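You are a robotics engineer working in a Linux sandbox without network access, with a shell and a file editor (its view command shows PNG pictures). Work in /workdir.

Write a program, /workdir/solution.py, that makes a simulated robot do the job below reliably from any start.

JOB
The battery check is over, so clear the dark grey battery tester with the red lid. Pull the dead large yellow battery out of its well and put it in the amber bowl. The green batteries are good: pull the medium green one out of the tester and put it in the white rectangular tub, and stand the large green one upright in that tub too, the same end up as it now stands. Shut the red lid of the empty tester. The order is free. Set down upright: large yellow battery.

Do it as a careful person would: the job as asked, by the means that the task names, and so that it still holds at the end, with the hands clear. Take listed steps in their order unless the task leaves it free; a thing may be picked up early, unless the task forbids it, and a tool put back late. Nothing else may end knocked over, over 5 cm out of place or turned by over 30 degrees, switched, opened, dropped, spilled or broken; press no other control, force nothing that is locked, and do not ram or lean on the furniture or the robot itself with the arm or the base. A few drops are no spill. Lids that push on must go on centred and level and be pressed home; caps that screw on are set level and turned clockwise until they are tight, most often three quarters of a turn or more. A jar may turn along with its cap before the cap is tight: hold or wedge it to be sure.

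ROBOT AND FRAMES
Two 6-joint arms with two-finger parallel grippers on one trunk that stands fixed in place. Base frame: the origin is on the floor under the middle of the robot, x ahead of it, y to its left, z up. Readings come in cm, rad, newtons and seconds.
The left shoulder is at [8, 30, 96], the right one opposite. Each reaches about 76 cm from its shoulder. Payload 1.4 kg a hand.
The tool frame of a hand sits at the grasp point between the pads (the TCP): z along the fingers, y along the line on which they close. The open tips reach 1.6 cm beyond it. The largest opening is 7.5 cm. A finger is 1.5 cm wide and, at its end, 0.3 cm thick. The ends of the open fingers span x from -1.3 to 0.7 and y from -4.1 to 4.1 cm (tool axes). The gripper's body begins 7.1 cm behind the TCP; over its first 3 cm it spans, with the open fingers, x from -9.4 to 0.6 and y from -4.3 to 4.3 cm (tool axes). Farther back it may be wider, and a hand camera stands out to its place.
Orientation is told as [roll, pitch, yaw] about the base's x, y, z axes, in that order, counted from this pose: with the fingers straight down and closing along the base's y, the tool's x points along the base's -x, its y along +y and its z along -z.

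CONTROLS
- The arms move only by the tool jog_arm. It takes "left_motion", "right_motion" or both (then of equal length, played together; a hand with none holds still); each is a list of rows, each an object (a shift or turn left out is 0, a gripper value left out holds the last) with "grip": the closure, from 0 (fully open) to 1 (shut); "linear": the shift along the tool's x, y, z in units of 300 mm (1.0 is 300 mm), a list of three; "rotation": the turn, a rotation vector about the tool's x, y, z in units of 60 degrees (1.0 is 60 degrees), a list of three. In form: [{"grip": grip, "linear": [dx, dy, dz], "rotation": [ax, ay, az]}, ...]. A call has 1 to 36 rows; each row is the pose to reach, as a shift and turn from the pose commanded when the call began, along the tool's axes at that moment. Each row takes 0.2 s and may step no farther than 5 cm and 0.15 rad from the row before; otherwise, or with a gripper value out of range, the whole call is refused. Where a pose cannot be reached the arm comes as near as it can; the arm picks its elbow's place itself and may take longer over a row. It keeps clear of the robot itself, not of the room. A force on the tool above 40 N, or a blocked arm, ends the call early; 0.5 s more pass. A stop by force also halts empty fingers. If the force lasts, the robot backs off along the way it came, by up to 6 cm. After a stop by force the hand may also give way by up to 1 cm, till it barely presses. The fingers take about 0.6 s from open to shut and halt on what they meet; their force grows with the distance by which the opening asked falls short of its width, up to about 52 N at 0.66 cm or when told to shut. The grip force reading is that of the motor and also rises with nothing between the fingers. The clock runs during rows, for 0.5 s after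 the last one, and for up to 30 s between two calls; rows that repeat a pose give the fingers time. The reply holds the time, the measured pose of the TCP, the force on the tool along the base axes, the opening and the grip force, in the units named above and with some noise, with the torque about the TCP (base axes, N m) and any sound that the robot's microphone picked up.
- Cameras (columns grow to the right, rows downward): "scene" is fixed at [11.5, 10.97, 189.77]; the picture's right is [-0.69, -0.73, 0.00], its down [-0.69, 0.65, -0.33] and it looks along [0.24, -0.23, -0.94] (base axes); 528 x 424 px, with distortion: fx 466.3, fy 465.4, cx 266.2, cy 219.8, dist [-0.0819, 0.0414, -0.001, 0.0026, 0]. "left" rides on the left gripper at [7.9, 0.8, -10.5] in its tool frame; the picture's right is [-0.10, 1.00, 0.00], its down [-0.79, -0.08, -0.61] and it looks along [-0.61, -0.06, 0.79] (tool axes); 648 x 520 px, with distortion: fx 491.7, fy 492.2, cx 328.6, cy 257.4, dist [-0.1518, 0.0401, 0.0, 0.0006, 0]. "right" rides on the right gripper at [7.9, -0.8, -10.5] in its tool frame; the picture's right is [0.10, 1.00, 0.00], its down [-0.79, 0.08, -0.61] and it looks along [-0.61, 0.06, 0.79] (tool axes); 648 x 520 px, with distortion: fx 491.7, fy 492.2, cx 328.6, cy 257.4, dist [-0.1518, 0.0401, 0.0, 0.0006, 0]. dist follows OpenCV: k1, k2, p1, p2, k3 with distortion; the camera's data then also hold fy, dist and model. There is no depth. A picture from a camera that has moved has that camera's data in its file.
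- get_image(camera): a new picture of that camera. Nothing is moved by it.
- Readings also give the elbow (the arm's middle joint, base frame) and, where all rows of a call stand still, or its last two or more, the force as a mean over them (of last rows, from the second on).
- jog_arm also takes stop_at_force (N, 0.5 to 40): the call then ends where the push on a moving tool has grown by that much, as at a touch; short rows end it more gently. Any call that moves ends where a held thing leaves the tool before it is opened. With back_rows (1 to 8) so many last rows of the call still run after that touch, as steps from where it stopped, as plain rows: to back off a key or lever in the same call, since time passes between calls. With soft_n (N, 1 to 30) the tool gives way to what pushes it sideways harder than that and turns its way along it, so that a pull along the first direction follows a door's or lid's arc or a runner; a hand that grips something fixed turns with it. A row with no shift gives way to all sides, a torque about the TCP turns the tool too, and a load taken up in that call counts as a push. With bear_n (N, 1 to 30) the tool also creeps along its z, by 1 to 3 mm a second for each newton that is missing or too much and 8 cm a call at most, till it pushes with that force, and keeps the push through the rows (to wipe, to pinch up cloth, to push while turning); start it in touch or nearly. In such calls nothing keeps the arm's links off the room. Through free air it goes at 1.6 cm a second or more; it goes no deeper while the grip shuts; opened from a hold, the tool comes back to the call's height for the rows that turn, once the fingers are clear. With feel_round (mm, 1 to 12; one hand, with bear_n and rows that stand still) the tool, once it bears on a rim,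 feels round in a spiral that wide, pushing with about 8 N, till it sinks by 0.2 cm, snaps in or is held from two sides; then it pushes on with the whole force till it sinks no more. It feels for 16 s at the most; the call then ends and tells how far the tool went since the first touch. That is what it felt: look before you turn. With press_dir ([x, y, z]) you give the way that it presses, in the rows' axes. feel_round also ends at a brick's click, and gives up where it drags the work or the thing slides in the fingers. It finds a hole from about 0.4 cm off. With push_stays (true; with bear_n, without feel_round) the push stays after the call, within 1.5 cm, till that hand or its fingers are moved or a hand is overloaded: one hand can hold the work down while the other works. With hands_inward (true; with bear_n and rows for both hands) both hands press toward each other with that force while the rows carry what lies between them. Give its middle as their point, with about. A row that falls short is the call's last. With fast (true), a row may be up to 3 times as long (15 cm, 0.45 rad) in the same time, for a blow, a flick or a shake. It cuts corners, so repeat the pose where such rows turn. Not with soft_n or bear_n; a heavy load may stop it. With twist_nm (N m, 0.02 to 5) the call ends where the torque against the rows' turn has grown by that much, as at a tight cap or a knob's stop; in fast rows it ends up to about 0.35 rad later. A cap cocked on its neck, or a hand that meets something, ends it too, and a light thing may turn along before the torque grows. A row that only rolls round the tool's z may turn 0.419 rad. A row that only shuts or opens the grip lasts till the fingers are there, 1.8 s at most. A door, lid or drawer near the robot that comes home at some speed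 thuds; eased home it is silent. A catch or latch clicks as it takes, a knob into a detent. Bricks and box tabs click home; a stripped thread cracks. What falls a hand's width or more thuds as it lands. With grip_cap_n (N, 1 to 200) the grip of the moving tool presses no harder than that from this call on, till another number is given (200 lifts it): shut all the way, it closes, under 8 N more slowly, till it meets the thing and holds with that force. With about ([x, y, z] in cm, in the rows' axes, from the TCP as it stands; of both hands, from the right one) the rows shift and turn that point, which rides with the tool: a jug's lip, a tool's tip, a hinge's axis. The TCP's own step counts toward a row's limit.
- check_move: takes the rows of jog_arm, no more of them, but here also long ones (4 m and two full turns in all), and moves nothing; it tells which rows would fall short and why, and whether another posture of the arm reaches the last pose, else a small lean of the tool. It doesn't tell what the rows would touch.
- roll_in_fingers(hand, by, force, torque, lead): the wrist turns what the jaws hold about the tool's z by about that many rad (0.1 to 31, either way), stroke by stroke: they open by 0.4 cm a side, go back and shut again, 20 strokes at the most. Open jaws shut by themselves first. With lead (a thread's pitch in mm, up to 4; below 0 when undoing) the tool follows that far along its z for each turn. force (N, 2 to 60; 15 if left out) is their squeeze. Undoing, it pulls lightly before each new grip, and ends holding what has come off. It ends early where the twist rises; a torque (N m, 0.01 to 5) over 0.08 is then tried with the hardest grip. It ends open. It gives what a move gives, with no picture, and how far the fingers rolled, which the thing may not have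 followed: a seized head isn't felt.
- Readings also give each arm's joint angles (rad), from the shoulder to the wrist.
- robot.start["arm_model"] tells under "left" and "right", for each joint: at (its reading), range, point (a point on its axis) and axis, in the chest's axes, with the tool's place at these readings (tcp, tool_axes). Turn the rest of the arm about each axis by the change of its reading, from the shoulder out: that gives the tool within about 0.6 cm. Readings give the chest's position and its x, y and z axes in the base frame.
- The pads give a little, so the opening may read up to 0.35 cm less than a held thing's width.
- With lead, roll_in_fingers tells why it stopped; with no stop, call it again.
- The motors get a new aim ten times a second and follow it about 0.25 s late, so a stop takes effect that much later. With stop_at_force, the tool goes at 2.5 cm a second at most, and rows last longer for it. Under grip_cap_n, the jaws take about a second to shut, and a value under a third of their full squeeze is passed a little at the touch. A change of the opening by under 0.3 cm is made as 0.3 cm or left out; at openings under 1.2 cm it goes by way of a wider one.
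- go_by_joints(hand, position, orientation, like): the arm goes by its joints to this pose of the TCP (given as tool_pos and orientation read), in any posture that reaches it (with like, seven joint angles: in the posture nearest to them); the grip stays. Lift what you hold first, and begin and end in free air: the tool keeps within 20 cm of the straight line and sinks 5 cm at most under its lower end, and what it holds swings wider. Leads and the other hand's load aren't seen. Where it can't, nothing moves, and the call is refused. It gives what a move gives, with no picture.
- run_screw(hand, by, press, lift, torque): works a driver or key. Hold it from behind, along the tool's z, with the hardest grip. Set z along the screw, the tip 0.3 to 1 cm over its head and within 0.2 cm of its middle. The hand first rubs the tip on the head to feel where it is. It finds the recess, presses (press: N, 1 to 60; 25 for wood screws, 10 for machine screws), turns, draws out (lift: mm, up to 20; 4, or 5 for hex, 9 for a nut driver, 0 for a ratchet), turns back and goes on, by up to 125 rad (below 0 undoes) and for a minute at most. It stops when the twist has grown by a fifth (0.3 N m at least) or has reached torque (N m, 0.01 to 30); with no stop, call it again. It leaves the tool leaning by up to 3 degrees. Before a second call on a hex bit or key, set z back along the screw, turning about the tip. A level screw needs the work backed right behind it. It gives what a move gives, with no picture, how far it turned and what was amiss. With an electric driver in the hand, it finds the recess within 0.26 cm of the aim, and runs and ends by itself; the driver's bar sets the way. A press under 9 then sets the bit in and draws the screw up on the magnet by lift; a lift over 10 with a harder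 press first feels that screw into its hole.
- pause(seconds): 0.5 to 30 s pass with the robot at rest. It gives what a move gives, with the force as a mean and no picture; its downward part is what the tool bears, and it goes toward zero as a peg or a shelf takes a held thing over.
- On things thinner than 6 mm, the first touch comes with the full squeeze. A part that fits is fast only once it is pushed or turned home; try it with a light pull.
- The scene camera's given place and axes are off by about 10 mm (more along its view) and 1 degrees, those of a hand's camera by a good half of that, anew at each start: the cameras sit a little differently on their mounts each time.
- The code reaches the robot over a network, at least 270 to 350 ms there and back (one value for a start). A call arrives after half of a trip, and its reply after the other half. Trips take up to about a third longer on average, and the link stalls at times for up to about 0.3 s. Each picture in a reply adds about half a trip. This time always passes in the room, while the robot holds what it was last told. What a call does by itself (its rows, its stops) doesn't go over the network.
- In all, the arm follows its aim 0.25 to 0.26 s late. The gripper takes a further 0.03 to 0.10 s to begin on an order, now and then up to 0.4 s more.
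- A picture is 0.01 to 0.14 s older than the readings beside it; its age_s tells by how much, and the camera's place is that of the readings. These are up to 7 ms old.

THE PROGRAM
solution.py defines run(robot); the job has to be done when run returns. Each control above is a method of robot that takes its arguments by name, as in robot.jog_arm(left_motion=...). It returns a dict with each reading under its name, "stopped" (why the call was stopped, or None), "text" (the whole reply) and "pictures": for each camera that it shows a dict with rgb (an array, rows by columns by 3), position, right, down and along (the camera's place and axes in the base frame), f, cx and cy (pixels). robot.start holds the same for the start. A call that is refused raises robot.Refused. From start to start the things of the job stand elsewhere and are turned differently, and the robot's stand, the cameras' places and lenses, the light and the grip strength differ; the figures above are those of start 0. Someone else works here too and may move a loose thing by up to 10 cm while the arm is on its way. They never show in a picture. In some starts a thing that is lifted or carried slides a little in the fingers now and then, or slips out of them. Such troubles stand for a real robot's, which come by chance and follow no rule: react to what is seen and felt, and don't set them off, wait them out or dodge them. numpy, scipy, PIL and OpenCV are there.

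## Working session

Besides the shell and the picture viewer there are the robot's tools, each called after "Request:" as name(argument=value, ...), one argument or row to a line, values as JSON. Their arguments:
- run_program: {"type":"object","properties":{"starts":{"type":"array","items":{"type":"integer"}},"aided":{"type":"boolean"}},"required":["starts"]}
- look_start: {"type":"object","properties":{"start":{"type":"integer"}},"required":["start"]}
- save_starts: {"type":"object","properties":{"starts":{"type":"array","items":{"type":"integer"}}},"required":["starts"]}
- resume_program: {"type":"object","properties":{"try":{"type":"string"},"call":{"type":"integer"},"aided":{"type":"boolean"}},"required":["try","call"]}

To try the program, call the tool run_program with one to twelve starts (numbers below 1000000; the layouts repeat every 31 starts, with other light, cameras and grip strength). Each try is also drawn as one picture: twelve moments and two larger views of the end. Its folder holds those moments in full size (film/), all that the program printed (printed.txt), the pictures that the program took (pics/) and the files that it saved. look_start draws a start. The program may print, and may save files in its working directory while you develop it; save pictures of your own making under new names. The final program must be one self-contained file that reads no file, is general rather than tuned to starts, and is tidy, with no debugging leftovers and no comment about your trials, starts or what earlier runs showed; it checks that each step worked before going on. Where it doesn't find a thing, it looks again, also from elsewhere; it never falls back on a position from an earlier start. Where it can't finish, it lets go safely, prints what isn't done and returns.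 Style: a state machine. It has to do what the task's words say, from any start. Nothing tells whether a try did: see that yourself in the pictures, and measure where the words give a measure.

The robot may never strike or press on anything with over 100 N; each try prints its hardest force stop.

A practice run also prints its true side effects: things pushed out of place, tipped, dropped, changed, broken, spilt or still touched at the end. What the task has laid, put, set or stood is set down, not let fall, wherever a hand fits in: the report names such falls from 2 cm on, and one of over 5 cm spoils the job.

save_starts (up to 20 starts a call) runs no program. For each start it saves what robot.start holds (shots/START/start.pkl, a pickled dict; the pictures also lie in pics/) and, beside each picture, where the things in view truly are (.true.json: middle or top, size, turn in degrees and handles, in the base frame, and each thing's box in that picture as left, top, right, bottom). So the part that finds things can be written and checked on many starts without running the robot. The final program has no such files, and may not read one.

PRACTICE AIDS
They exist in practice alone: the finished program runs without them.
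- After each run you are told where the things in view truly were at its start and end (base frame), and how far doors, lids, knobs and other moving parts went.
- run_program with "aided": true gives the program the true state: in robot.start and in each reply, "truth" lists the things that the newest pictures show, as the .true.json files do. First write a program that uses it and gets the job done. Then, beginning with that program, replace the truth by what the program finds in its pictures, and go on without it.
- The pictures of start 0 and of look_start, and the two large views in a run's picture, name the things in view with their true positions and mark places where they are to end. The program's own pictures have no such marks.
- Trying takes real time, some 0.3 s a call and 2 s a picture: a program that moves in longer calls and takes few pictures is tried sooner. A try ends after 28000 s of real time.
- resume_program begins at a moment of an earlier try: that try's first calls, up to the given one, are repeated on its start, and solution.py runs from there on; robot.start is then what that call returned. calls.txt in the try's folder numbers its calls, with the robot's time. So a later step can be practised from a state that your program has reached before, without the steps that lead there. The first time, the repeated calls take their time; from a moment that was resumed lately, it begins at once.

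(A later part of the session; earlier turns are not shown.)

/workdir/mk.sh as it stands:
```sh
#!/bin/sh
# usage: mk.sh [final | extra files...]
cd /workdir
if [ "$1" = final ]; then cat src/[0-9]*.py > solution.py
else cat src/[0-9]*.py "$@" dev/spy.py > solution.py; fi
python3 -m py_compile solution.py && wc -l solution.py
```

View /workdir/runs/082_start809/film.png

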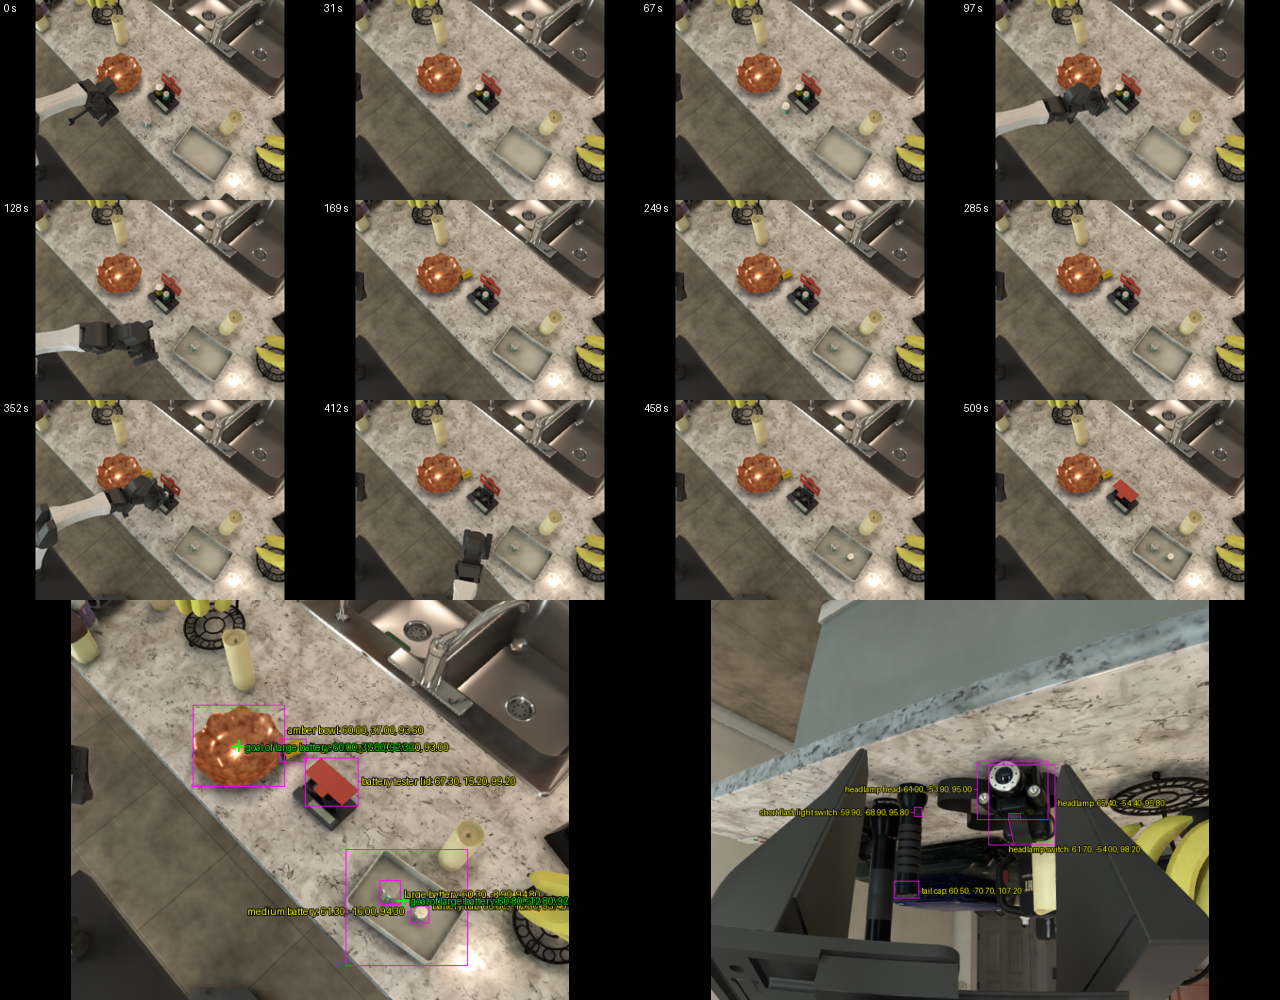

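View /workdir/runs/082_start1015/film.png

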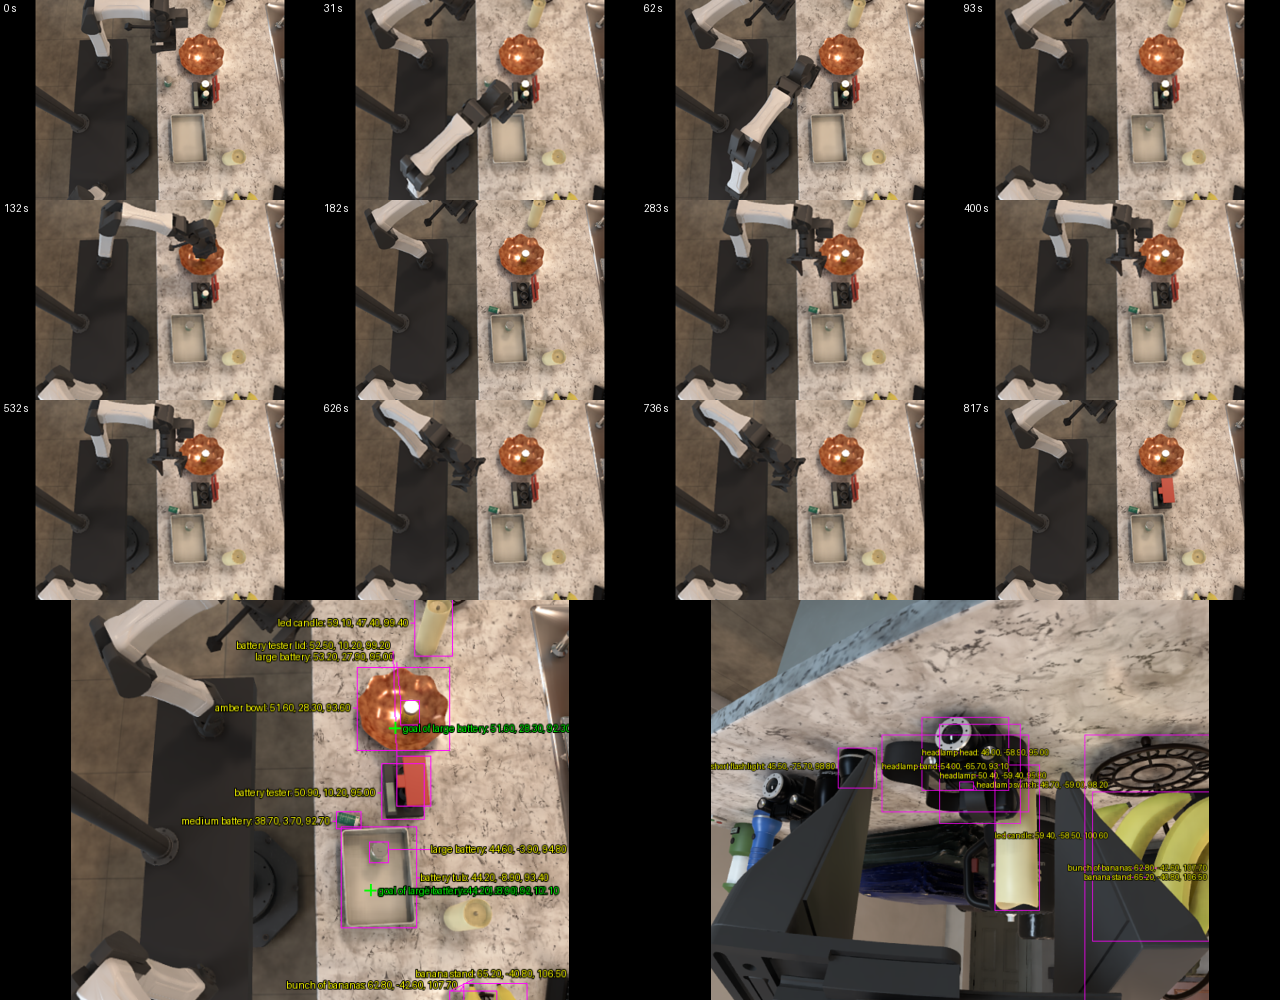

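```bash
cd /workdir; ls runs/082_start809 runs/082_start809/pics | tr '\n' ' ' | cut -c1-2500; echo; sed -n 1,5p runs/082_start809/calls.txt | cut -c1-300; cat dev/res.py
```

```text
runs/082_start809: calls.txt film film.png pics printed.txt solution.py  runs/082_start809/pics: 000_left.json 000_left.png 000_right.json 000_right.png 000_scene.json 000_scene.png 009_scene.json 009_scene.png 012_left.json 012_left.png 014_left.json 014_left.png 015_scene.json 015_scene.png 020_right.json 020_right.png 022_right.json 022_right.png 023_scene.json 023_scene.png 027_right.json 027_right.png 035_right.json 035_right.png 042_scene.json 042_scene.png 046_left.json 046_left.png 054_left.json 054_left.png 058_left.json 058_left.png 062_left.json 062_left.png 067_left.json 067_left.png 068_scene.json 068_scene.png 071_left.json 071_left.png 072_scene.json 072_scene.png 090_left.json 090_left.png 094_left.json 094_left.png 102_left.json 102_left.png 111_left.json 111_left.png 118_scene.json 118_scene.png 119_scene.json 119_scene.png 121_left.json 121_left.png 123_left.json 123_left.png 126_left.json 126_left.png 128_left.json 128_left.png 131_left.json 131_left.png 133_left.json 133_left.png 135_scene.json 135_scene.png 136_scene.json 136_scene.png 138_left.json 138_left.png 140_left.json 140_left.png 142_left.json 142_left.png 146_right.json 146_right.png 150_left.json 150_left.png 152_left.json 152_left.png 155_scene.json 155_scene.png 156_scene.json 156_scene.png 158_left.json 158_left.png 160_left.json 160_left.png 163_scene.json 163_scene.png 164_scene.json 164_scene.png 166_left.json 166_left.png 168_left.json 168_left.png 171_scene.json 171_scene.png 172_scene.json 172_scene.png 174_left.json 174_left.png 176_left.json 176_left.png 178_left.json 178_left.png 182_right.json 182_right.png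 185_left.json 185_left.png 188_left.json 188_left.png 190_scene.json 190_scene.png 193_left.json 193_left.png 200_left.json 200_left.png 207_left.json 207_left.png 209_left.json 209_left.png 217_left.json 217_left.png 218_scene.json 218_scene.png 220_left.json 220_left.png 233_left.json 233_left.png 237_right.json 237_right.png 245_right.json 245_right.png 247_right.json 247_right.png 251_right.json 251_right.png 252_scene.json 252_scene.png 255_right.json 255_right.png 256_scene.json 256_scene.png 269_right.json 269_right.png 273_left.json 273_left.png 280_left.json 280_left.png 288_left.json 288_left.png 290_scene.json 290_scene.png 292_right.json 292_right.png 294_right.json 294_right.png 

1 2.2 s jog_arm
2 4.4 s jog_arm
3 7.6 s jog_arm
4 9.8 s jog_arm
5 12.0 s jog_arm


def run(robot):
    best=None
    for line in open('/workdir/dev/resume.txt'):
        d,call,*state=line.split(); call=int(call)
        t=[float(l.split()[1]) for l in open(f'/workdir/runs/{d}/calls.txt') if l.split()[0]==str(call)][0]
        gap=abs(t-robot.start['clock'])
        if best is None or gap<best[0]: best=(gap,state[2] if len(state)>2 else d,int(state[1]) if len(state)>1 else call,state[0] if state else None,state[3] if len(state)>3 else None)
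    assert best[0]<1.5,best
    job,name=restore(best[1],best[2],robot,best[3])
    note('resumed',best,name)
    if best[4]:
        name=best[4]
        for h in job.hands: h.resync(); h.command=h.read_pose()
    if name=='pull_lid' and best[1]<'020': name='check_lid'
    def first():
        del job.survey; return getattr(job,name)
    job.survey=first; job.run()
```

```bash
cd /workdir && cat src/60_plan.py
```

```text
# ---------------------------------------------------------------- planning

Grasp = namedtuple("Grasp", "cost hand axes kind opening push run_up higher", defaults=[None] * 6 + [0])
Spot = namedtuple("Spot", "cost point is_home")
Way = namedtuple("Way", "cost axes axis")
Place = namedtuple("Place", "cost spot way")


def hand_spheres(opening):
    """Spheres (x, y, z, radius in the tool frame) that cover the fingers, the gripper and its camera."""
    half = opening / 2
    finger = np.array([[0.2, half + 0.1, 1.3, 0.4], [0.1, half + 0.3, -1, 0.6], [-1.5, half + 0.3, -1, 0.6],
                       [-0.3, half + 0.8, -3, 1.0], [-0.6, half + 1.2, -5, 1.3], [-4, half + 1.2, -5, 1.3],
                       [-1.4, 3, -9, 2.1], [-7.4, 3, -9, 2.1]])
    return np.vstack([finger, finger * [1, -1, 1, 1], [[8.6, 0, -11.4, 2.2], [4, 0, -11.5, 1.2]]])


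def attitudes(sides, rolls):
    """Axes of a tool that works straight ahead of its arm, from these angles of the wrist, each with its cost."""
    return [(0.8 * abs(side) + 0.3 * abs(roll) + 1.5 * abs(tilt - 35 * DEG),
             tool_axes(0, tilt) @ rot([side, 0, 0]) @ rot(roll * UP))
            for tilt, side, roll in product(np.arange(0, 66, 5) * DEG, np.array(sides) * DEG, np.array(rolls) * DEG)]


def by_cost(options):
    return sorted(options, key=lambda option: option.cost)


def cheapest(options, complete, best):
    """The best of the options once each has the rest of its cost added, unless none beats the best so far."""
    for option in by_cost(options):
        if option.cost < best.cost:
            best = by_cost([best, complete(option)])[0]
    return best


def gripped(held, kind):
    """A battery's pose in the tool frame once the closing fingers have centred it and turned it square."""
    axis = held.R[:, 2]
    square = axis * ([0, 1, 0] if kind == "ends" else [1, 0, 1])
    return Pose(held.p * [1, 0, 1], rot(between(axis, square)) @ held.R)


def standing_tilt(axis):
    """The tilt of the tool at which this axis, given in the tool frame, points straight up."""
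    return np.arctan2(-axis[0], -axis[2])


class Planner:
    """Chooses a grasp, the spot where the battery is set down, and the way there.

    A battery on its end is taken by its "top". A fallen one that lies across the arm is taken by its "neck" with
    the wrist rolled over, so that it can be turned upright. Otherwise it is taken by its "side" or its "ends" and
    laid down anew, or the fingertips "rake" it out into the open first.
    """

    TILTS = np.r_[15, 20, 25, np.arange(30, 69, 2.5)] * DEG
    TURNS = np.array([0, -10, 10, -20, 20, -30, 30, -40, 40]) * DEG
    DEPTH, SHORT, PAD, ROLL, SLIDE = 1.5, 0.3, 0.85, 4.5, 8
    OVER_RIM, HOVER = 1.8, 1.5
    DETOURS = ((0, 0), (4, 0), (0, 6), (4, 6), (4, 12))
    RISES = [0 * UP] + [rise * np.array(where) for rise in (2.5, 5, 9)
                        for where in ((1, 0, 0), (0, 1, 0), (1, 1, 0), (1, 1, 1))]
    RELAY_COST, RAKE_COST, HOPELESS = 3, 3, 40

    def __init__(self, hands, scene):
        self.hands, self.scene, self.tried = hands, scene, []
        self.attitudes = attitudes(range(-40, 41, 10), range(-108, 109, 12))
        self.rakes = attitudes((-20, 0, 20), range(-90, 91, 30))

    def rooms(self, hand, stops, cell, held=None):
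        """The room that the arm, with the battery if it is held, has at each (pose, opening)."""
        points = []
        for pose, opening in stops:
            spheres = hand_spheres(opening)
            if held:
                spheres = np.vstack([spheres, np.c_[held.outer(cell.rims), np.zeros(len(cell.rims))]])
            points.append(np.vstack([pose.outer(spheres[:, :3]), hand.arm.forearm(pose)]))
        points, forearm = np.array(points), (0, len(points[0]) - len(spheres))
        over_floor = points[..., 2] - self.scene.floor_at(points) + np.pad(2 * (spheres[:, 2] > -4), forearm)
        radii = np.pad(spheres[:, 3], forearm, constant_values=3.5)
        return (np.minimum(self.scene.room(points, cell), over_floor) - radii).min(1)

    def cost(self, hand, stops, cell, may_graze=False):
        margin = hand.margin(*[pose for pose, _ in stops])
        if margin < 0.4:
            return np.inf
        room = self.rooms(hand, stops, cell).min()
        touch = 0 if may_graze else max(0, -0.8 - room)
        return 0.5 * max(0, 2.5 - margin) + 2 * max(0, 1 - room) + 10 * max(0, -room) + 40 * touch

    # ---- taking hold

    def tip_room(self, cell, grasp):
        """How far behind the axis of a fallen battery the TCP has to stay for the fingertips to clear the floor."""
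        dip = np.abs(grasp.axes[2]) @ [0.65, grasp.opening / 2 + 0.27, 1.6]
        height = cell.height(cell.pose) + (grasp.kind == "neck") * self.DEPTH * cell.pose.R[2, 2]
        return max(self.PAD, (dip + 0.25 - height) / -grasp.axes[2, 2])

    def approach(self, cell, grasp):
        """Poses to pause just before the battery, and to grip it."""
        axes, middle = grasp.axes, cell.pose.p
        if grasp.kind == "top":
            grip = Pose(middle + (cell.length / 2 - self.DEPTH + grasp.higher) * UP - self.SHORT * ahead(axes), axes)
            return grip.shifted(2 * self.scene.is_by_wall(cell) * UP - 3.6 * ahead(axes)), grip
        if grasp.kind == "rake":
            way = unit(grasp.push)
            behind = grasp.run_up + (cell.length / 2 if abs(way @ cell.pose.R[:, 2]) > 0.5 else cell.radius)
            tip = middle - behind * way + (cell.radius - 1.6 + 0.65 * abs(axes[2, 0])) * UP
            grip = Pose(tip - 1.6 * axes[:, 2], axes)
            return grip.shifted(3 * UP), grip
        point = cell.pose.outer((grasp.kind == "neck") * (cell.length / 2 - self.DEPTH) * UP)
        grip = Pose(point - self.tip_room(cell, grasp) * axes[:, 2], axes)
        return grip.shifted(without(1.5 * UP, axes[:, 1]) - 2 * axes[:, 2]), grip

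    def outlook(self, cell, grasp):
        """The pose from which the hand has a look at the battery before it goes near."""
        out = heading(grasp.hand.radial(cell.pose.p))
        tilt = np.arctan2(grasp.axes[:, 2] @ out, -grasp.axes[2, 2])
        axes = rot(np.clip(tilt - 42 * DEG, -15 * DEG, 14 * DEG) * np.cross(UP, out)) @ grasp.axes
        look = Pose(cell.pose.p - axes @ [-2.5, 0, 11.5], axes)
        return look.shifted(max(0, COUNTER + 9 - look.p[2]) * UP)

    def rate(self, cell, grasp):
        """The grasp with the cost of its reach and room added. Nothing else may come between the closing fingers."""
        before, grip = self.approach(cell, grasp)
        if grasp.cost == np.inf or grasp.hand.margin(grip) < 0.4:
            return grasp._replace(cost=np.inf)
        stops = [(self.outlook(cell, grasp), grasp.opening), (before, grasp.opening)]
        if grasp.kind == "rake":
            stops += [(grip.shifted(share * grasp.push), 0) for share in ((grasp.run_up < 0) / 4, 0.5, 1)]
        else:
            shut = cell.span(grasp.kind)
            stops += [(pose, grasp.opening) for pose in before.steps_to(grip, 1.1, 1)]
            stops += [(grip, (grasp.opening + shut) / 2), (grip.shifted(3 * UP), shut)]
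        return grasp._replace(cost=grasp.cost + self.cost(grasp.hand, stops, cell, grasp.kind == "rake"))

    def well_cost(self, cell, yaw):
        """The fingers pass best between two batteries when the neighbour lies a little farther off."""
        turn = wrap(yaw - bearing(self.scene.tester.pose.R[:, 0]))
        for other in self.scene.others(cell):
            if other.in_well:
                away = turn * np.sign(other.well[1] - cell.well[1]) / DEG
                return (away - 8) ** 2 / 400 if -16 < away < 30 else np.inf
        return (turn / DEG) ** 2 / 1500 if abs(turn) < 36 * DEG else np.inf

    def standing_grasps(self, cell, hand):
        """The best grasp at each tilt of the tool. By a wall, the fingers may take hold higher up to clear it."""
        radial, heights = hand.radial(cell.pose.p), (0, 0.9) if self.scene.is_by_wall(cell) else (0,)
        if cell.in_well:
            gap = 0.8 if any(other.in_well for other in self.scene.others(cell)) else 1.4
        else:
            gap = 0.8 if self.scene.room(cell.pose.outer(cell.rims[2::3]), cell).min() < 1.5 else 2.6
        costs = [0.8 * abs(turn) + (self.well_cost(cell, radial + turn) if cell.in_well else 0) for turn in self.TURNS]
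        return [cheapest([Grasp(cost + abs(tilt - 45 * DEG) + 2 * higher, hand, tool_axes(radial + turn, tilt),
                                "top", 2 * cell.radius + gap, higher=higher)
                          for (turn, cost), higher in product(zip(self.TURNS, costs), heights)],
                         partial(self.rate, cell), Grasp(np.inf)) for tilt in self.TILTS]

    def fallen_grasps(self, cell, hand):
        """All ways to take or rake a fallen battery, not yet rated."""
        axis, facing, grasps = cell.pose.R[:, 2], rot(hand.radial(cell.pose.p) * UP), []
        detour = 3 * ramp(hand.distance(self.scene.home(cell).pose.p), 58, 68)
        for cost, axes in self.attitudes:
            axes = facing @ axes
            skew, tilt = np.arcsin(min(1, abs(axis @ axes[:, 1]))), standing_tilt(axis @ axes)
            cost += (6 if lies(cell.pose) else 1) * axes[2, 1] ** 2 + 6 * cell.upright + detour
            if skew > 78 * DEG:
                grasps.append(Grasp(cost + 1 + 30 * np.cos(skew) ** 2, hand, axes, "ends", FULL_OPENING))
            for dislike, gap in ((0, 1.6), (1.5, 0.8)) if skew < 28 * DEG else ():
                side = Grasp(cost + dislike + 8 * skew ** 2, hand, axes, "side",
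                             (2 * cell.radius + 2 * np.sin(skew)) / np.cos(skew) + gap)
                grasps.append(side)
                if cell.upright and 25 * DEG < tilt < 78 * DEG and skew < 20 * DEG:
                    grasps.append(side._replace(kind="neck", cost=side.cost - 6 + 6 * max(0, tilt - 55 * DEG)))
        return [grasp for grasp in grasps if self.tip_room(cell, grasp) < 1.25]

    def cost_after(self, cell, push):
        """What it will cost to take a fallen battery once it has been pushed so."""
        start, axis = cell.pose, cell.pose.R[:, 2]
        middle = np.r_[(start.p + push)[:2], self.scene.floor_at(start.p + push) + cell.radius]
        cell.pose = Pose(middle, rot(between(axis, axis * [1, 1, 0])) @ start.R)
        cramping = max(0, 2 - self.scene.room(cell.pose.outer(cell.rims), cell).min())
        rake_on = 13 + cramping + 0.5 * max(0, min(hand.distance(middle) for hand in self.hands) - 58)
        grasps = [grasp for hand in self.hands for grasp in self.fallen_grasps(cell, hand)]
        cost = cheapest(grasps, partial(self.rate, cell), Grasp(rake_on)).cost
        cell.pose = start
        return cost

    def rake_strokes(self, cell):
        """All ways, not yet rated, to roll or slide a fallen battery until it more than grazes something.

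        The fingertips come down behind it or, with a run-up below zero, on its flank.
        """
        scene, core, strokes = self.scene, cell.pose.outer(cell.core), []
        across, tightest = unit(np.cross(UP, cell.pose.R[:, 2])), min(scene.room(core, cell).min(), cell.radius) - 0.6
        ways = [(across, self.ROLL, 0)] + [(np.cross(UP, across), self.SLIDE, 1)] * int(lies(cell.pose))
        for (way, most, dislike), side in product(ways, (-1, 1)):
            pushes = np.arange(0, most + 0.1, 0.5)[:, None] * side * way
            *_, push = takewhile(lambda push: scene.room(core + push, cell).min() + norm(push) / 4 > tightest, pushes)
            if norm(push) > 1.7 and scene.is_counter(cell.pose.p + push):
                dislike += self.RAKE_COST + self.cost_after(cell, push)
                strokes += [Grasp(cost + dislike + 2 * (run_up < 0), hand, rot(hand.radial(cell.pose.p) * UP) @ axes,
                                  "rake", 0, push, run_up)
                            for hand, (cost, axes), run_up in product(self.hands, self.rakes, (1.0, -0.7))]
        return strokes

    def with_sequel(self, cell, grasp):
        """A grasp by the top with the cost of setting the battery down added. To lay it, a flat grasp is best."""
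        if cell.upright and not stands(cell.pose):
            return grasp._replace(cost=grasp.cost + 25 * max(0, -grasp.axes[2, 2] - 0.5))
        held = gripped(self.approach(cell, grasp)[1].inverse() @ cell.pose, grasp.kind)
        return grasp._replace(cost=grasp.cost + self.best_place(cell, grasp.hand, held, grasp.axes).cost)

    def plan(self, cell, present):
        """The cheapest grasp, or None. The present hand is liked better, and what has failed here before less."""
        failed = [grasp for place, grasp in self.tried if norm(place - cell.pose.p) < 1.5]

        def weighed(grasp):
            alike = [0.7 + 2 * (np.trace(old.axes.T @ grasp.axes) > 2.93) for old in failed if old.kind == grasp.kind]
            return grasp._replace(cost=grasp.cost + sum(alike) + 0.4 * (grasp.hand is not present))

        options, complete = ((self.standing_grasps, self.with_sequel) if on_end(cell.pose)
                             else (self.fallen_grasps, self.rate))
        grasps = [weighed(grasp) for hand in self.hands for grasp in options(cell, hand) if grasp.hand]
        best = cheapest(grasps, partial(complete, cell), Grasp(self.HOPELESS))
        if not on_end(cell.pose) and best.cost > self.RAKE_COST + 2:
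            best = cheapest(map(weighed, self.rake_strokes(cell)), partial(self.rate, cell), best)
        return best if best.hand else None

    # ---- setting down

    def stance(self, cell, held, spot, way):
        """The tool's pose in which the held battery rests on the spot with its axis as the way has it."""
        axes = rot(between(way.axes @ held.R[:, 2], way.axis)) @ way.axes
        return Pose(spot.point + cell.height(Pose(spot.point, axes @ held.R)) * UP - axes @ held.p, axes)

    def place_cost(self, cell, hand, held, spot, way):
        down, opening = self.stance(cell, held, spot, way), cell.release_opening(held)
        margin = hand.margin(down, down.shifted(self.HOVER * UP))
        if margin < 0.1:
            return np.inf
        cost = self.cost(hand, [(down, opening), (hand.within_reach(down.shifted(5 * UP)), opening)], cell)
        cost += 2 * max(0, 1 - margin)
        if cell.upright and way.axis[2] < 0.8:
            neck_room = self.scene.room(spot.point + 4 * way.axis + 2 * UP, cell)
            cost += 6 * spot.is_home + 0.4 * max(0, hand.distance(spot.point) - 51) + max(0, 4 - neck_room)
        return cost

    def elbow_room(self, cell, point):
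        gaps = [norm((other.pose.p - point)[:2]) for other in self.scene.others(cell)]
        return max(0, 7.5 - min(gaps, default=9)) ** 2 / 2

    def home_spots(self, cell, hand):
        """Spots in the battery's home. One that leaves room for another battery is liked better."""
        scene, home, spots = self.scene, self.scene.home(cell), []
        shared = any(other.home == cell.home and not scene.is_done(other) for other in scene.cells if other is not cell)
        for point in home.spots():
            off = home.pose.inner(point)
            cost = 0.6 * max(0, 6 - home.depth(point)) + 0.05 * norm(off[:2]) + self.elbow_room(cell, point)
            if shared:
                cost += max(0, 4 - abs(off[0])) - 0.08 * (point - home.pose.p) @ heading(hand.radial(point)) + 0.5
            spots.append(Spot(cost, point, True))
        return spots

    def relay_spots(self, cell):
        """Free spots on the counter from which the hand on the home's side can take the battery on."""
        scene, spots, detour = self.scene, [], self.RELAY_COST + max(0, cell.times_taken - 4)
        taker = min(self.hands, key=lambda hand: hand.distance(scene.home(cell).pose.p))
        for x, y in product(range(-21, 0, 3), range(-51, 52, 3)):
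            point = np.r_[scene.tester.pose.p[:2] + [x, y], COUNTER]
            room = -max(thing.depth(point) for thing in (scene.tub, scene.bowl, scene.tester))
            if room > 3.5 and (x < -9 or abs(y) < 19) and scene.is_counter(point):
                cost = 0.4 * max(0, 7 - room) + 0.3 * max(0, taker.distance(point) - 54) + 0.02 * abs(y)
                spots.append(Spot(detour + cost + self.elbow_room(cell, point), point, False))
        return spots

    def ways_down(self, cell, held, axes):
        """Ways for a tool straight ahead of its arm to stand the held battery, or else to lay it.

        It may be let go leaning a little. One that has yet to be stood up is laid across the arm.
        """
        axis, ways = unit(held.R[:, 2] * [1, 0, 1]), []
        for end in (1,) if cell.upright else (1, -1):
            tilt = standing_tilt(end * axis)
            for lean, turn in product(np.array([0, 6, 12, 18, -8, -16]) * DEG, np.array([0, -20, 20, -40, 40]) * DEG):
                if 0 < tilt - lean < 70 * DEG and abs(held.R[1, 2]) < 0.5:
                    down = tool_axes(turn, tilt - lean)
                    ways.append(Way(0.8 * abs(turn) + 3 * bool(lean) + 12 * lean ** 2, down, down @ axis))
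        for cost, down in () if ways and abs(axes[2] @ axis) > 0.9 else self.attitudes:
            laid = down @ held.R[:, 2]
            if abs(laid[2]) < 0.3:
                askew = abs(bearing(laid)) - 108 * DEG
                cost += 12 * laid[2] ** 2 + 4 * down[2, 1] ** 2 + cell.upright * (8 + 8 * askew ** 2)
                ways.append(Way(cost, down, laid))
        return by_cost(ways)

    def best_place(self, cell, hand, held, axes):
        """The cheapest spot and way to set down a battery that is held by a tool with these axes."""
        def best_of(spots, best):
            for spot in by_cost(spots):
                facing = rot(hand.radial(spot.point) * UP)
                for way in ways:
                    if spot.cost + way.cost >= best.cost:
                        break
                    way = Way(way.cost, facing @ way.axes, facing @ way.axis)
                    if np.trace(axes.T @ way.axes) > -0.3:
                        cost = spot.cost + way.cost + self.place_cost(cell, hand, held, spot, way)
                        best = by_cost([best, Place(cost, spot, way)])[0]
            return best

        ways = self.ways_down(cell, held, axes)
        at_home = best_of(self.home_spots(cell, hand), Place(self.HOPELESS, None, None))
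        return at_home if at_home.cost < self.RELAY_COST else best_of(self.relay_spots(cell), at_home)

    # ---- carrying

    def route(self, cell, hand, held, down):
        """Poses that take the held battery over its spot with most room, and no higher than is needed."""
        def at_height(pose, rise):
            for _ in range(2):
                lowest = (pose @ held).outer(cell.rims)[:, 2].min()
                pose = hand.within_reach(pose.shifted((rim + self.OVER_RIM + rise - lowest) * UP))
            return pose

        start, rim, routes = hand.goal, COUNTER + self.scene.home(cell).HEIGHT, []
        risen, end = start.p[2] - at_height(start, 0).p[2], at_height(down, 0.6 - self.OVER_RIM)
        for rises, (back, bow), early in product(self.RISES, self.DETOURS, (0, 4)):
            first = at_height(start.shifted(-back * ahead(start.R)), max(rises[0], risen))
            middle = first.toward(end, 0.5)
            middle = at_height(middle.shifted(-bow * heading(hand.radial(middle.p))), rises[1])
            last = at_height(end.toward(middle, early / max(4, norm((middle.p - end.p)[:2]))), rises[2])
            way = [first, middle, last, end]
            poses = [first] + [pose for a, b in zip(way, way[1:]) for pose in a.steps_to(b, 1.5, 0.2)][:-1]
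            rooms = self.rooms(hand, [(pose, hand.width) for pose in poses], cell, held)
            cost = rises @ [0.1, 0.2, 0.3] + 0.1 * (back + bow - early) + 10 * max(0, -hand.margin(*poses))
            routes.append((cost + 2 * (np.maximum(0, 1.1 - rooms) ** 2).sum(), way))
        return min(routes, key=lambda route: route[0])[1]
```

```bash
cd /workdir && ./mk.sh && cat dev/lg.sh dev/ovs.py && python3 - <<'E'
import cv2,numpy as np
ims=[]
for n in ('102_left','111_left','121_left','126_left'):
    im=cv2.imread(f'runs/082_start809/pics/{n}.png')[::-1,::-1].copy(); cv2.putText(im,n,(5,25),0,0.8,(255,0,255),2); ims.append(im)
cv2.imwrite('v/a.png',np.vstack([np.hstack(ims[:2]),np.hstack(ims[2:])]))
E
```

```text
2222 solution.py
#!/bin/sh
# lg.sh RUN FROM TO : states, pictures and setbacks between two calls
awk -v a=$2 -v b=$3 '/^\[/{n=substr($1,2)+0} n>=a&&n<=b' /workdir/runs/$1/log.txt | grep -v "find_\|^== \(recover\|survey\|calibrate\|choose\)\|pic scene *$" | if [ -z "$4" ]; then grep -v "^     fit\|^\[[0-9]*\] [lr] t=.*gf=[0-9.]* *$"; else cat; fi | sed 's/np.float64//; s/ battery//g; s/array//g; s/the commanded pose.*//' | cut -c1-210
import sys,glob,cv2,numpy as np
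ims=[]; cols=int(sys.argv[1])
for a in sys.argv[2:]:
    d,ns=a.split(':')
    for n in ns.split(','):
        for f in sorted(glob.glob(f'/workdir/runs/{d}/o{int(n):03d}_*.jpg'))[:1]:
            im=cv2.imread(f); im=np.pad(im,((0,520-im.shape[0]),(0,648-im.shape[1]),(0,0))); cv2.putText(im,d[4:],(5,25),0,0.8,(255,0,255),2); ims.append(im)
while len(ims)%cols: ims.append(ims[0]*0)
M=np.vstack([np.hstack(ims[i:i+cols]) for i in range(0,len(ims),cols)]); s=min(1,1500/M.shape[1])
cv2.imwrite('/workdir/v/a.png',cv2.resize(M,None,fx=s,fy=s,interpolation=cv2.INTER_AREA))
```

Request:
run_program(
  starts=[809,1015],
  aided=true,
)

```text
start 809: the program ran to its end; ended at 344 s after 195 calls; force stops 0; side effects: none; picture: runs/083_start809/film.png
truly, at the start (base frame, cm): large battery middle [67.0, 18.4, 95.6], turned -90.0 degrees; amber bowl middle [60.0, 37.0, 93.6], turned 85.0 degrees; medium battery middle [67.0, 14.2, 96.2], turned -90.0 degrees; battery tub middle [60.8, -12.8, 93.4], turned -81.0 degrees; large battery middle [54.0, 11.7, 94.4], turned -51.0 degrees; battery tester lid middle [70.4, 15.0, 101.3], turned to 100.0 degrees (shut 0.0, open 100.0); battery tester middle [66.2, 15.0, 95.0], turned -90.0 degrees; led candle middle [75.6, -12.7, 99.3], turned 60.0 degrees; led candle middle [74.1, 52.4, 99.4], turned 10.0 degrees; headlamp band middle [69.0, -60.7, 93.1], its own corners [[63.3, -58.0, 91.5], [64.1, -50.4, 91.5], [64.1, -50.4, 94.7], [63.3, -58.0, 94.7]], 18% lying open; bunch of bananas middle [77.8, -37.6, 107.7], turned -90.0 degrees; banana stand middle [80.2, -35.8, 106.5], turned -90.0 degrees
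truly, at the end (base frame, cm): large battery middle [61.1, 36.0, 95.0], turned -72.0 degrees; amber bowl middle [60.0, 37.0, 93.6], turned 85.0 degrees; medium battery middle [61.8, -15.4, 94.3], turned -114.0 degrees; battery tub middle [60.8, -12.8, 93.4], turned -81.0 degrees; large battery middle [60.2, -7.9, 94.8], turned -76.0 degrees; battery tester lid middle [67.3, 15.3, 99.2], turned to -0.0 degrees (shut 0.0, open 100.0); headlamp switch middle [61.7, -54.0, 98.2], slid to -0.0 (shut 0.0, open 0.2); headlamp head middle [61.0, -53.9, 95.0], turned to 0.0 degrees (shut 0.0, open 60.0); headlamp middle [65.4, -54.4, 95.8], turned -96.0 degrees; tail cap middle [60.5, -70.7, 107.2], turned -160.0 degrees; short flashlight switch middle [59.9, -68.9, 95.8], slid to -0.0 (shut 0.0, open 0.2)
truly, parts that move: battery tester lid turns from 0 (shut) to 100 (open) degrees: 100 at the start, -0 to 100 on the way, -0 at the end; two-way radio weather key slides from 0 (shut) to 2 (open) mm: -0 at the start, -0 to -0 on the way, -0 at the end; two-way radio talk key slides from 0 (shut) to 2 (open) mm: -0 at the start, -0 to -0 on the way, -0 at the end; tap lever turns from 0 (shut) to 35 (open) degrees: 0 at the start, 0 to 0 on the way, 0 at the end; headlamp switch slides from 0 (shut) to 2 (open) mm: -0 at the start, -0 to -0 on the way, -0 at the end; headlamp head turns from 0 (shut) to 60 (open) degrees: 0 at the start, 0 to 0 on the way, 0 at the end; two-way radio one key slides from 0 (shut) to 1 (open) mm: -0 at the start, -0 to -0 on the way, -0 at the end; two-way radio four key slides from 0 (shut) to 1 (open) mm: -0 at the start, -0 to -0 on the way, -0 at the end
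The job is done.

start 1015: the program ran to its end; ended at 278 s after 153 calls; force stops 0; side effects: none; picture: runs/083_start1015/film.png
truly, at the start (base frame, cm): large battery middle [52.0, 13.4, 95.6], turned -90.0 degrees; amber bowl middle [51.6, 28.3, 93.6], turned 89.0 degrees; medium battery middle [52.0, 9.2, 96.2], turned -90.0 degrees; battery tub middle [44.2, -8.8, 93.4], turned 91.0 degrees; large battery middle [36.3, 16.3, 94.4], turned 145.0 degrees; battery tester lid middle [55.4, 10.0, 101.3], turned to 100.0 degrees (shut 0.0, open 100.0); battery tester middle [51.2, 10.0, 95.0], turned -90.0 degrees; led candle middle [59.1, 47.4, 99.4], turned 10.0 degrees; headlamp band middle [54.0, -65.7, 93.1], its own corners [[48.3, -63.0, 91.5], [49.1, -55.4, 91.5], [49.1, -55.4, 94.7], [48.3, -63.0, 94.7]], 18% lying open; bunch of bananas middle [62.8, -42.6, 107.7], turned -90.0 degrees; banana stand middle [65.2, -40.8, 106.5], turned -90.0 degrees
truly, at the end (base frame, cm): large battery middle [53.8, 28.0, 95.0], turned -82.0 degrees; amber bowl middle [51.6, 28.3, 93.6], turned 89.0 degrees; medium battery middle [44.6, -13.0, 94.3], turned -104.0 degrees; battery tub middle [44.2, -8.8, 93.4], turned 91.0 degrees; large battery middle [44.3, -4.3, 94.8], turned 120.0 degrees; battery tester lid middle [52.5, 10.2, 99.2], turned to -0.0 degrees (shut 0.0, open 100.0); headlamp switch middle [46.7, -59.0, 98.2], slid to -0.0 (shut 0.0, open 0.2); headlamp head middle [46.0, -58.9, 95.0], turned to 0.0 degrees (shut 0.0, open 60.0); headlamp middle [50.4, -59.4, 95.8], turned -96.0 degrees; led candle middle [59.1, 47.4, 99.4], turned 10.0 degrees; led candle middle [59.4, -58.5, 100.6], turned 110.0 degrees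; bunch of bananas middle [62.8, -42.6, 107.7], turned -90.0 degrees; headlamp band middle [54.0, -65.7, 93.1], its own corners [[48.3, -63.0, 91.5], [49.1, -55.4, 91.5], [49.1, -55.4, 94.7], [48.3, -63.0, 94.7]], 18% lying open; short flashlight middle [45.5, -75.7, 98.8], turned -160.0 degrees; battery tester middle [50.9, 10.1, 95.0], turned -89.0 degrees; banana stand middle [65.2, -40.8, 106.5], turned -90.0 degrees
truly, parts that move: battery tester lid turns from 0 (shut) to 100 (open) degrees: 100 at the start, -0 to 100 on the way, -0 at the end; tap lever turns from 0 (shut) to 35 (open) degrees: 0 at the start, 0 to 0 on the way, 0 at the end; soap pump head slides from 0 (shut) to 14 (open) mm: -0 at the start, -0 to -0 on the way, -0 at the end; two-way radio weather key slides from 0 (shut) to 2 (open) mm: -0 at the start, -0 to -0 on the way, -0 at the end; two-way radio one key slides from 0 (shut) to 1 (open) mm: -0 at the start, -0 to -0 on the way, -0 at the end; two-way radio four key slides from 0 (shut) to 1 (open) mm: -0 at the start, -0 to -0 on the way, -0 at the end; two-way radio seven key slides from 0 (shut) to 1 (open) mm: -0 at the start, -0 to -0 on the way, -0 at the end; two-way radio two key slides from 0 (shut) to 1 (open) mm: -0 at the start, -0 to -0 on the way, -0 at the end
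The job is done.
```

View /workdir/v/a.png

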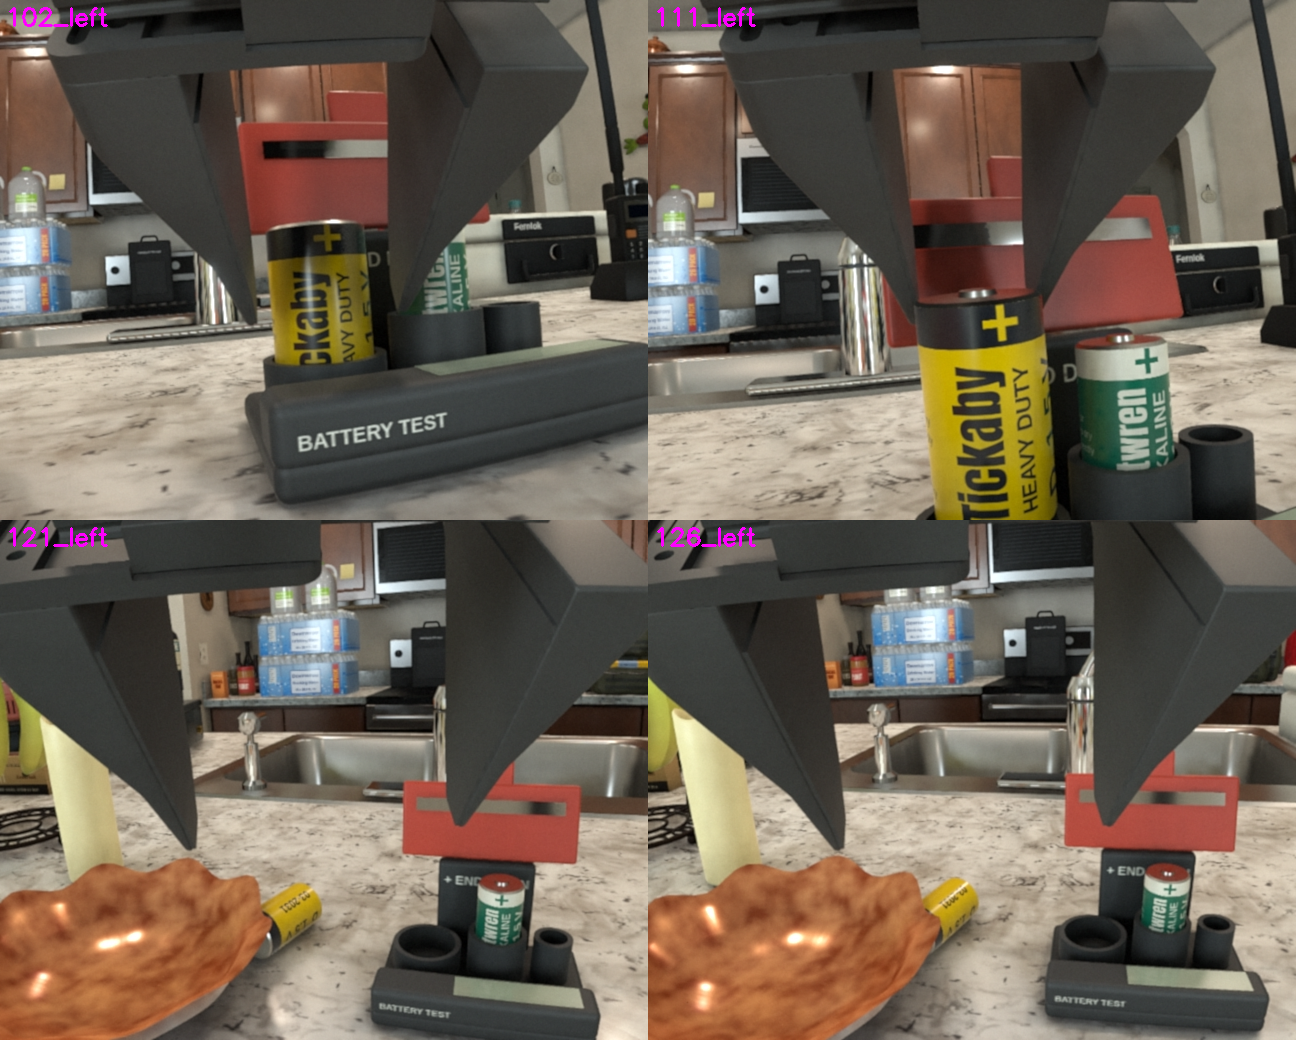

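```bash
cd /workdir && sed -n 104,122p runs/082_start809/calls.txt | tr '\n' ';'; echo; cat src/20_arm.py | sed -n 60,240p
```

```text
104 185.9 s jog_arm;105 186.3 s get_image;106 190.6 s jog_arm;107 190.9 s get_image;108 193.9 s jog_arm;109 194.2 s get_image;110 199.6 s jog_arm;111 199.9 s get_image;112 201.9 s get_image;113 205.9 s jog_arm;114 206.3 s get_image;115 207.7 s jog_arm;116 208.0 s get_image;117 211.2 s jog_arm;118 211.5 s get_image;119 216.4 s jog_arm;120 222.3 s jog_arm;121 222.6 s get_image;122 230.3 s jog_arm;

    def skeleton(self, joints):
        return np.array([link.outer(point) for link, point in zip(self.chain(joints), self.points)])


class Hand:
    """One hand. Its poses are true ones: the readings with the measured errors taken out."""

    FRICTION = np.array([0.004, 0.013, 0.008, 0.007, 0.005, 0.005])
    STIFFNESS = np.array([8000, 8000, 8000, 1200, 1200, 1200])
    ERRORS = np.array([0.01, 0.01, 0.01, 0.05, 0.03, 0.05, 2.5, 2.5, 0.4])

    def __init__(self, robot, side):
        self.robot, self.side, self.reply = robot, side, robot.start
        self.arm = Arm(robot.start["arm_model"][side], np.array(robot.start["chest position"]))
        self.told_mount = self.read_pose().inverse() @ camera_pose(robot.start["pictures"][side])
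        self.mount = self.told_mount
        self.offsets, self.shift, self.sag = np.zeros(6), np.zeros(3), np.zeros(6)
        self.calibrated = self.heard_click = False
        self.command = self.read_pose()
        self.resync()

    def read_pose(self):
        axes = Rotation.from_euler("xyz", self.reply[self.side + "_orientation"]).as_matrix()
        return Pose(np.array(self.reply[self.side + "_tool_pos"], float), axes @ FINGERS_DOWN)

    def resync(self):
        """Take the pose that is read as the goal, as after a call that did not get to its own."""
        self.joints, self.drag = self.arm.inverse(self.read_pose())[0], np.zeros(6)

    def true(self, joints):
        return self.arm.forward(joints + self.offsets).shifted(self.shift)

    @property
    def pose(self):
        return self.true(self.arm.inverse(self.read_pose())[0])

    @property
    def goal(self):
        return self.true(self.joints)

    @property
    def width(self):
        return self.reply[self.side + "_width"]

    def body(self):
        """Centres and radii of spheres that cover the arm and the hand."""
        pose = self.pose
        bones = self.arm.skeleton(self.solve(pose)[0] + self.offsets) + self.shift
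        bones = np.insert(bones, 5, 1.9 * bones[4] - 0.9 * pose.outer(self.arm.wrist), 0)
        spheres = [(point, 4.6) for ends in zip(bones, bones[1:]) for point in np.linspace(*ends, 7)]
        return spheres + [(pose.outer(sphere[:3]), sphere[3] + 0.6) for sphere in hand_spheres(self.width)]

    def solve(self, pose):
        """Joint readings for a pose, and how far inside the arm's range it lies (cm)."""
        joints, spare = self.arm.inverse(pose.shifted(-self.shift))
        joints = joints - self.offsets
        room = min((joints - self.arm.range[:, 0]).min(), (self.arm.range[:, 1] - joints).min())
        return joints, min(spare, 20 * room)

    def margin(self, *poses):
        return min(self.solve(pose)[1] for pose in poses)

    def radial(self, point):
        return bearing(point - self.shift - self.arm.base)

    def distance(self, point):
        return norm((point - self.shift - self.arm.base)[:2])

    def within_reach(self, pose):
        """The pose, as far as is needed tilted forward if it is steep, else drawn toward the arm's base."""
        out, options = heading(self.radial(pose.p)), [pose]
        while self.margin(pose) < 1 and len(options) < 20:
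            steep = pose.R[:, 2] @ out < 0.6
            pose = pose.turned(3 * DEG * np.cross(out, UP), pose.p) if steep else pose.shifted(-out)
            options.append(pose)
        return options[np.argmax([self.margin(option) - 0.03 * count for count, option in enumerate(options)])]

    def play(self, path, opening=None):
        """Run through joint goals, leading each by the friction that it has to overcome."""
        aims = [self.command]
        for joints in path:
            self.drag = np.clip(self.drag + joints - self.joints, -self.FRICTION, self.FRICTION)
            self.joints = joints
            led = np.clip(joints + self.sag + self.drag, *(self.arm.range + [0.03, -0.03]).T)
            aims += aims[-1].steps_to(self.arm.forward(led), 4.7, 0.14)
        grip = {} if opening is None else {"grip": 1 - opening / FULL_OPENING}
        for first in range(1, len(aims), 36):
            steps = [self.command.inverse() @ aim for aim in aims[first:first + 36]]
            rows = [{"linear": list(step.p / 30), "rotation": list(rotvec(step.R) / (60 * DEG)), **grip}
                    for step in steps]
            try:
                self.reply = self.robot.jog_arm(**{self.side + "_motion": rows})
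            except self.robot.Refused as refusal:
                self.resync()
                raise Setback(f"a move was refused: {refusal}")
            self.command = self.read_pose() if self.reply["stopped"] else aims[first + len(rows) - 1]
            self.heard_click |= "click" in self.reply["text"]
            if self.reply["stopped"] or "out of reach" in self.reply["text"]:
                self.resync()
                raise Setback(f"the {self.side} arm stopped: {self.reply['stopped'] or 'out of reach'}")

    def move(self, *poses, pace=2.0, opening=None):
        """Go in straight lines through the poses, by pace cm a row."""
        way = [self.goal]
        for pose in poses:
            way += way[-1].steps_to(pose, pace, 0.04 * pace)
        if self.margin(way[-1]) < 0 or self.margin(*way[1:]) < -2:
            raise Setback(f"a pose is beyond the {self.side} arm")
        self.play([self.solve(pose)[0] for pose in way[1:]], opening)

    def swing(self, pose, opening=None, pace=2.5):
        """Go to a pose by the joints, in free air."""
        joints, start = self.solve(pose)[0], self.goal
        rows = int(2 + max(norm(pose.p - start.p) / pace, np.abs(joints - self.joints).max() / 0.06,
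                           norm(rotvec(start.R.T @ pose.R)) / 0.08))
        self.play(list(np.linspace(self.joints, joints, rows + 1)[1:]), opening)

    def settle(self, within=0.15):
        """Take out what friction and load leave between the goal and the pose. Gives whether the way was free."""
        before = self.sag
        for _ in range(4):
            if norm(self.pose.p - self.goal.p) < within:
                break
            lead = self.drag + 0.8 * (self.joints - self.arm.inverse(self.read_pose())[0])
            self.drag = np.clip(lead, -self.FRICTION, self.FRICTION)
            self.sag = np.clip(self.sag + lead - self.drag, -0.06, 0.06)
            self.play([self.joints])
        free = norm(self.pose.p - self.goal.p) < 0.7
        self.sag = self.sag if free else before
        return free

    def grip(self, opening):
        self.play([self.joints] * 3, opening)

    def touch_down(self, most):
        """Go down in short steps until the hand no longer follows. Gives whether it met something."""
        for _ in range(int(most / 0.7)):
            high = self.pose.p[2]
            self.move(self.goal.shifted(-0.7 * UP), pace=0.35)
            if high - self.pose.p[2] < 0.25 and self.pose.p[2] - self.goal.p[2] > 0.9:
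                return True
        return False

    def press(self, force):
        """Come down softly on what is just below, bear on it with this force and ease off. Gives whether it was met.

        Each joint is led by what it will yield, so that the fingertips do not slide.
        The robot may end a hard push early, which does no harm.
        """
        start, rest = self.goal, self.joints
        levers = np.array([self.true(rest + step).p[2] - start.p[2] for step in 1e-4 * np.eye(6)]) / 1e-4
        yields = levers / self.STIFFNESS
        light = 3 / (levers @ yields)
        self.play([rest - now * yields for now in np.linspace(0, light, 7)[1:]])
        met = self.pose.p[2] > start.p[2] - 2.2
        if met:
            rows = len(self.goal.steps_to(self.true(rest - force * yields), 4.2, 0.125))
            rising = np.linspace(light, force, 1 + rows)
            with suppress(Setback):
                self.play([rest - now * yields for now in np.r_[rising[1:], force, rising[::-1]]])
        return met

    def look(self):
        picture = self.robot.get_image(camera=self.side)["pictures"][self.side]
        joints = self.arm.inverse(camera_pose(picture) @ self.told_mount.inverse())[0]
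        return HandView(picture, self, joints)

    def calibrate(self, view, seen, known):
        """Find the errors of the readings from a thing that was seen at one pose and stands at another."""
        from_tool = view.tool.inverse() @ seen

        def misfit(errors):
            now = self.arm.forward(view.joints + errors[:6]).shifted(errors[6:]) @ from_tool
            return np.r_[(now.p - known.p) / 0.1, rotvec(now.R @ known.R.T) / [0.005, 0.005, 0.03],
                         errors / self.ERRORS]

        errors = least_squares(misfit, np.zeros(9)).x
        self.offsets, self.shift, self.calibrated = errors[:6], errors[6:], True
```

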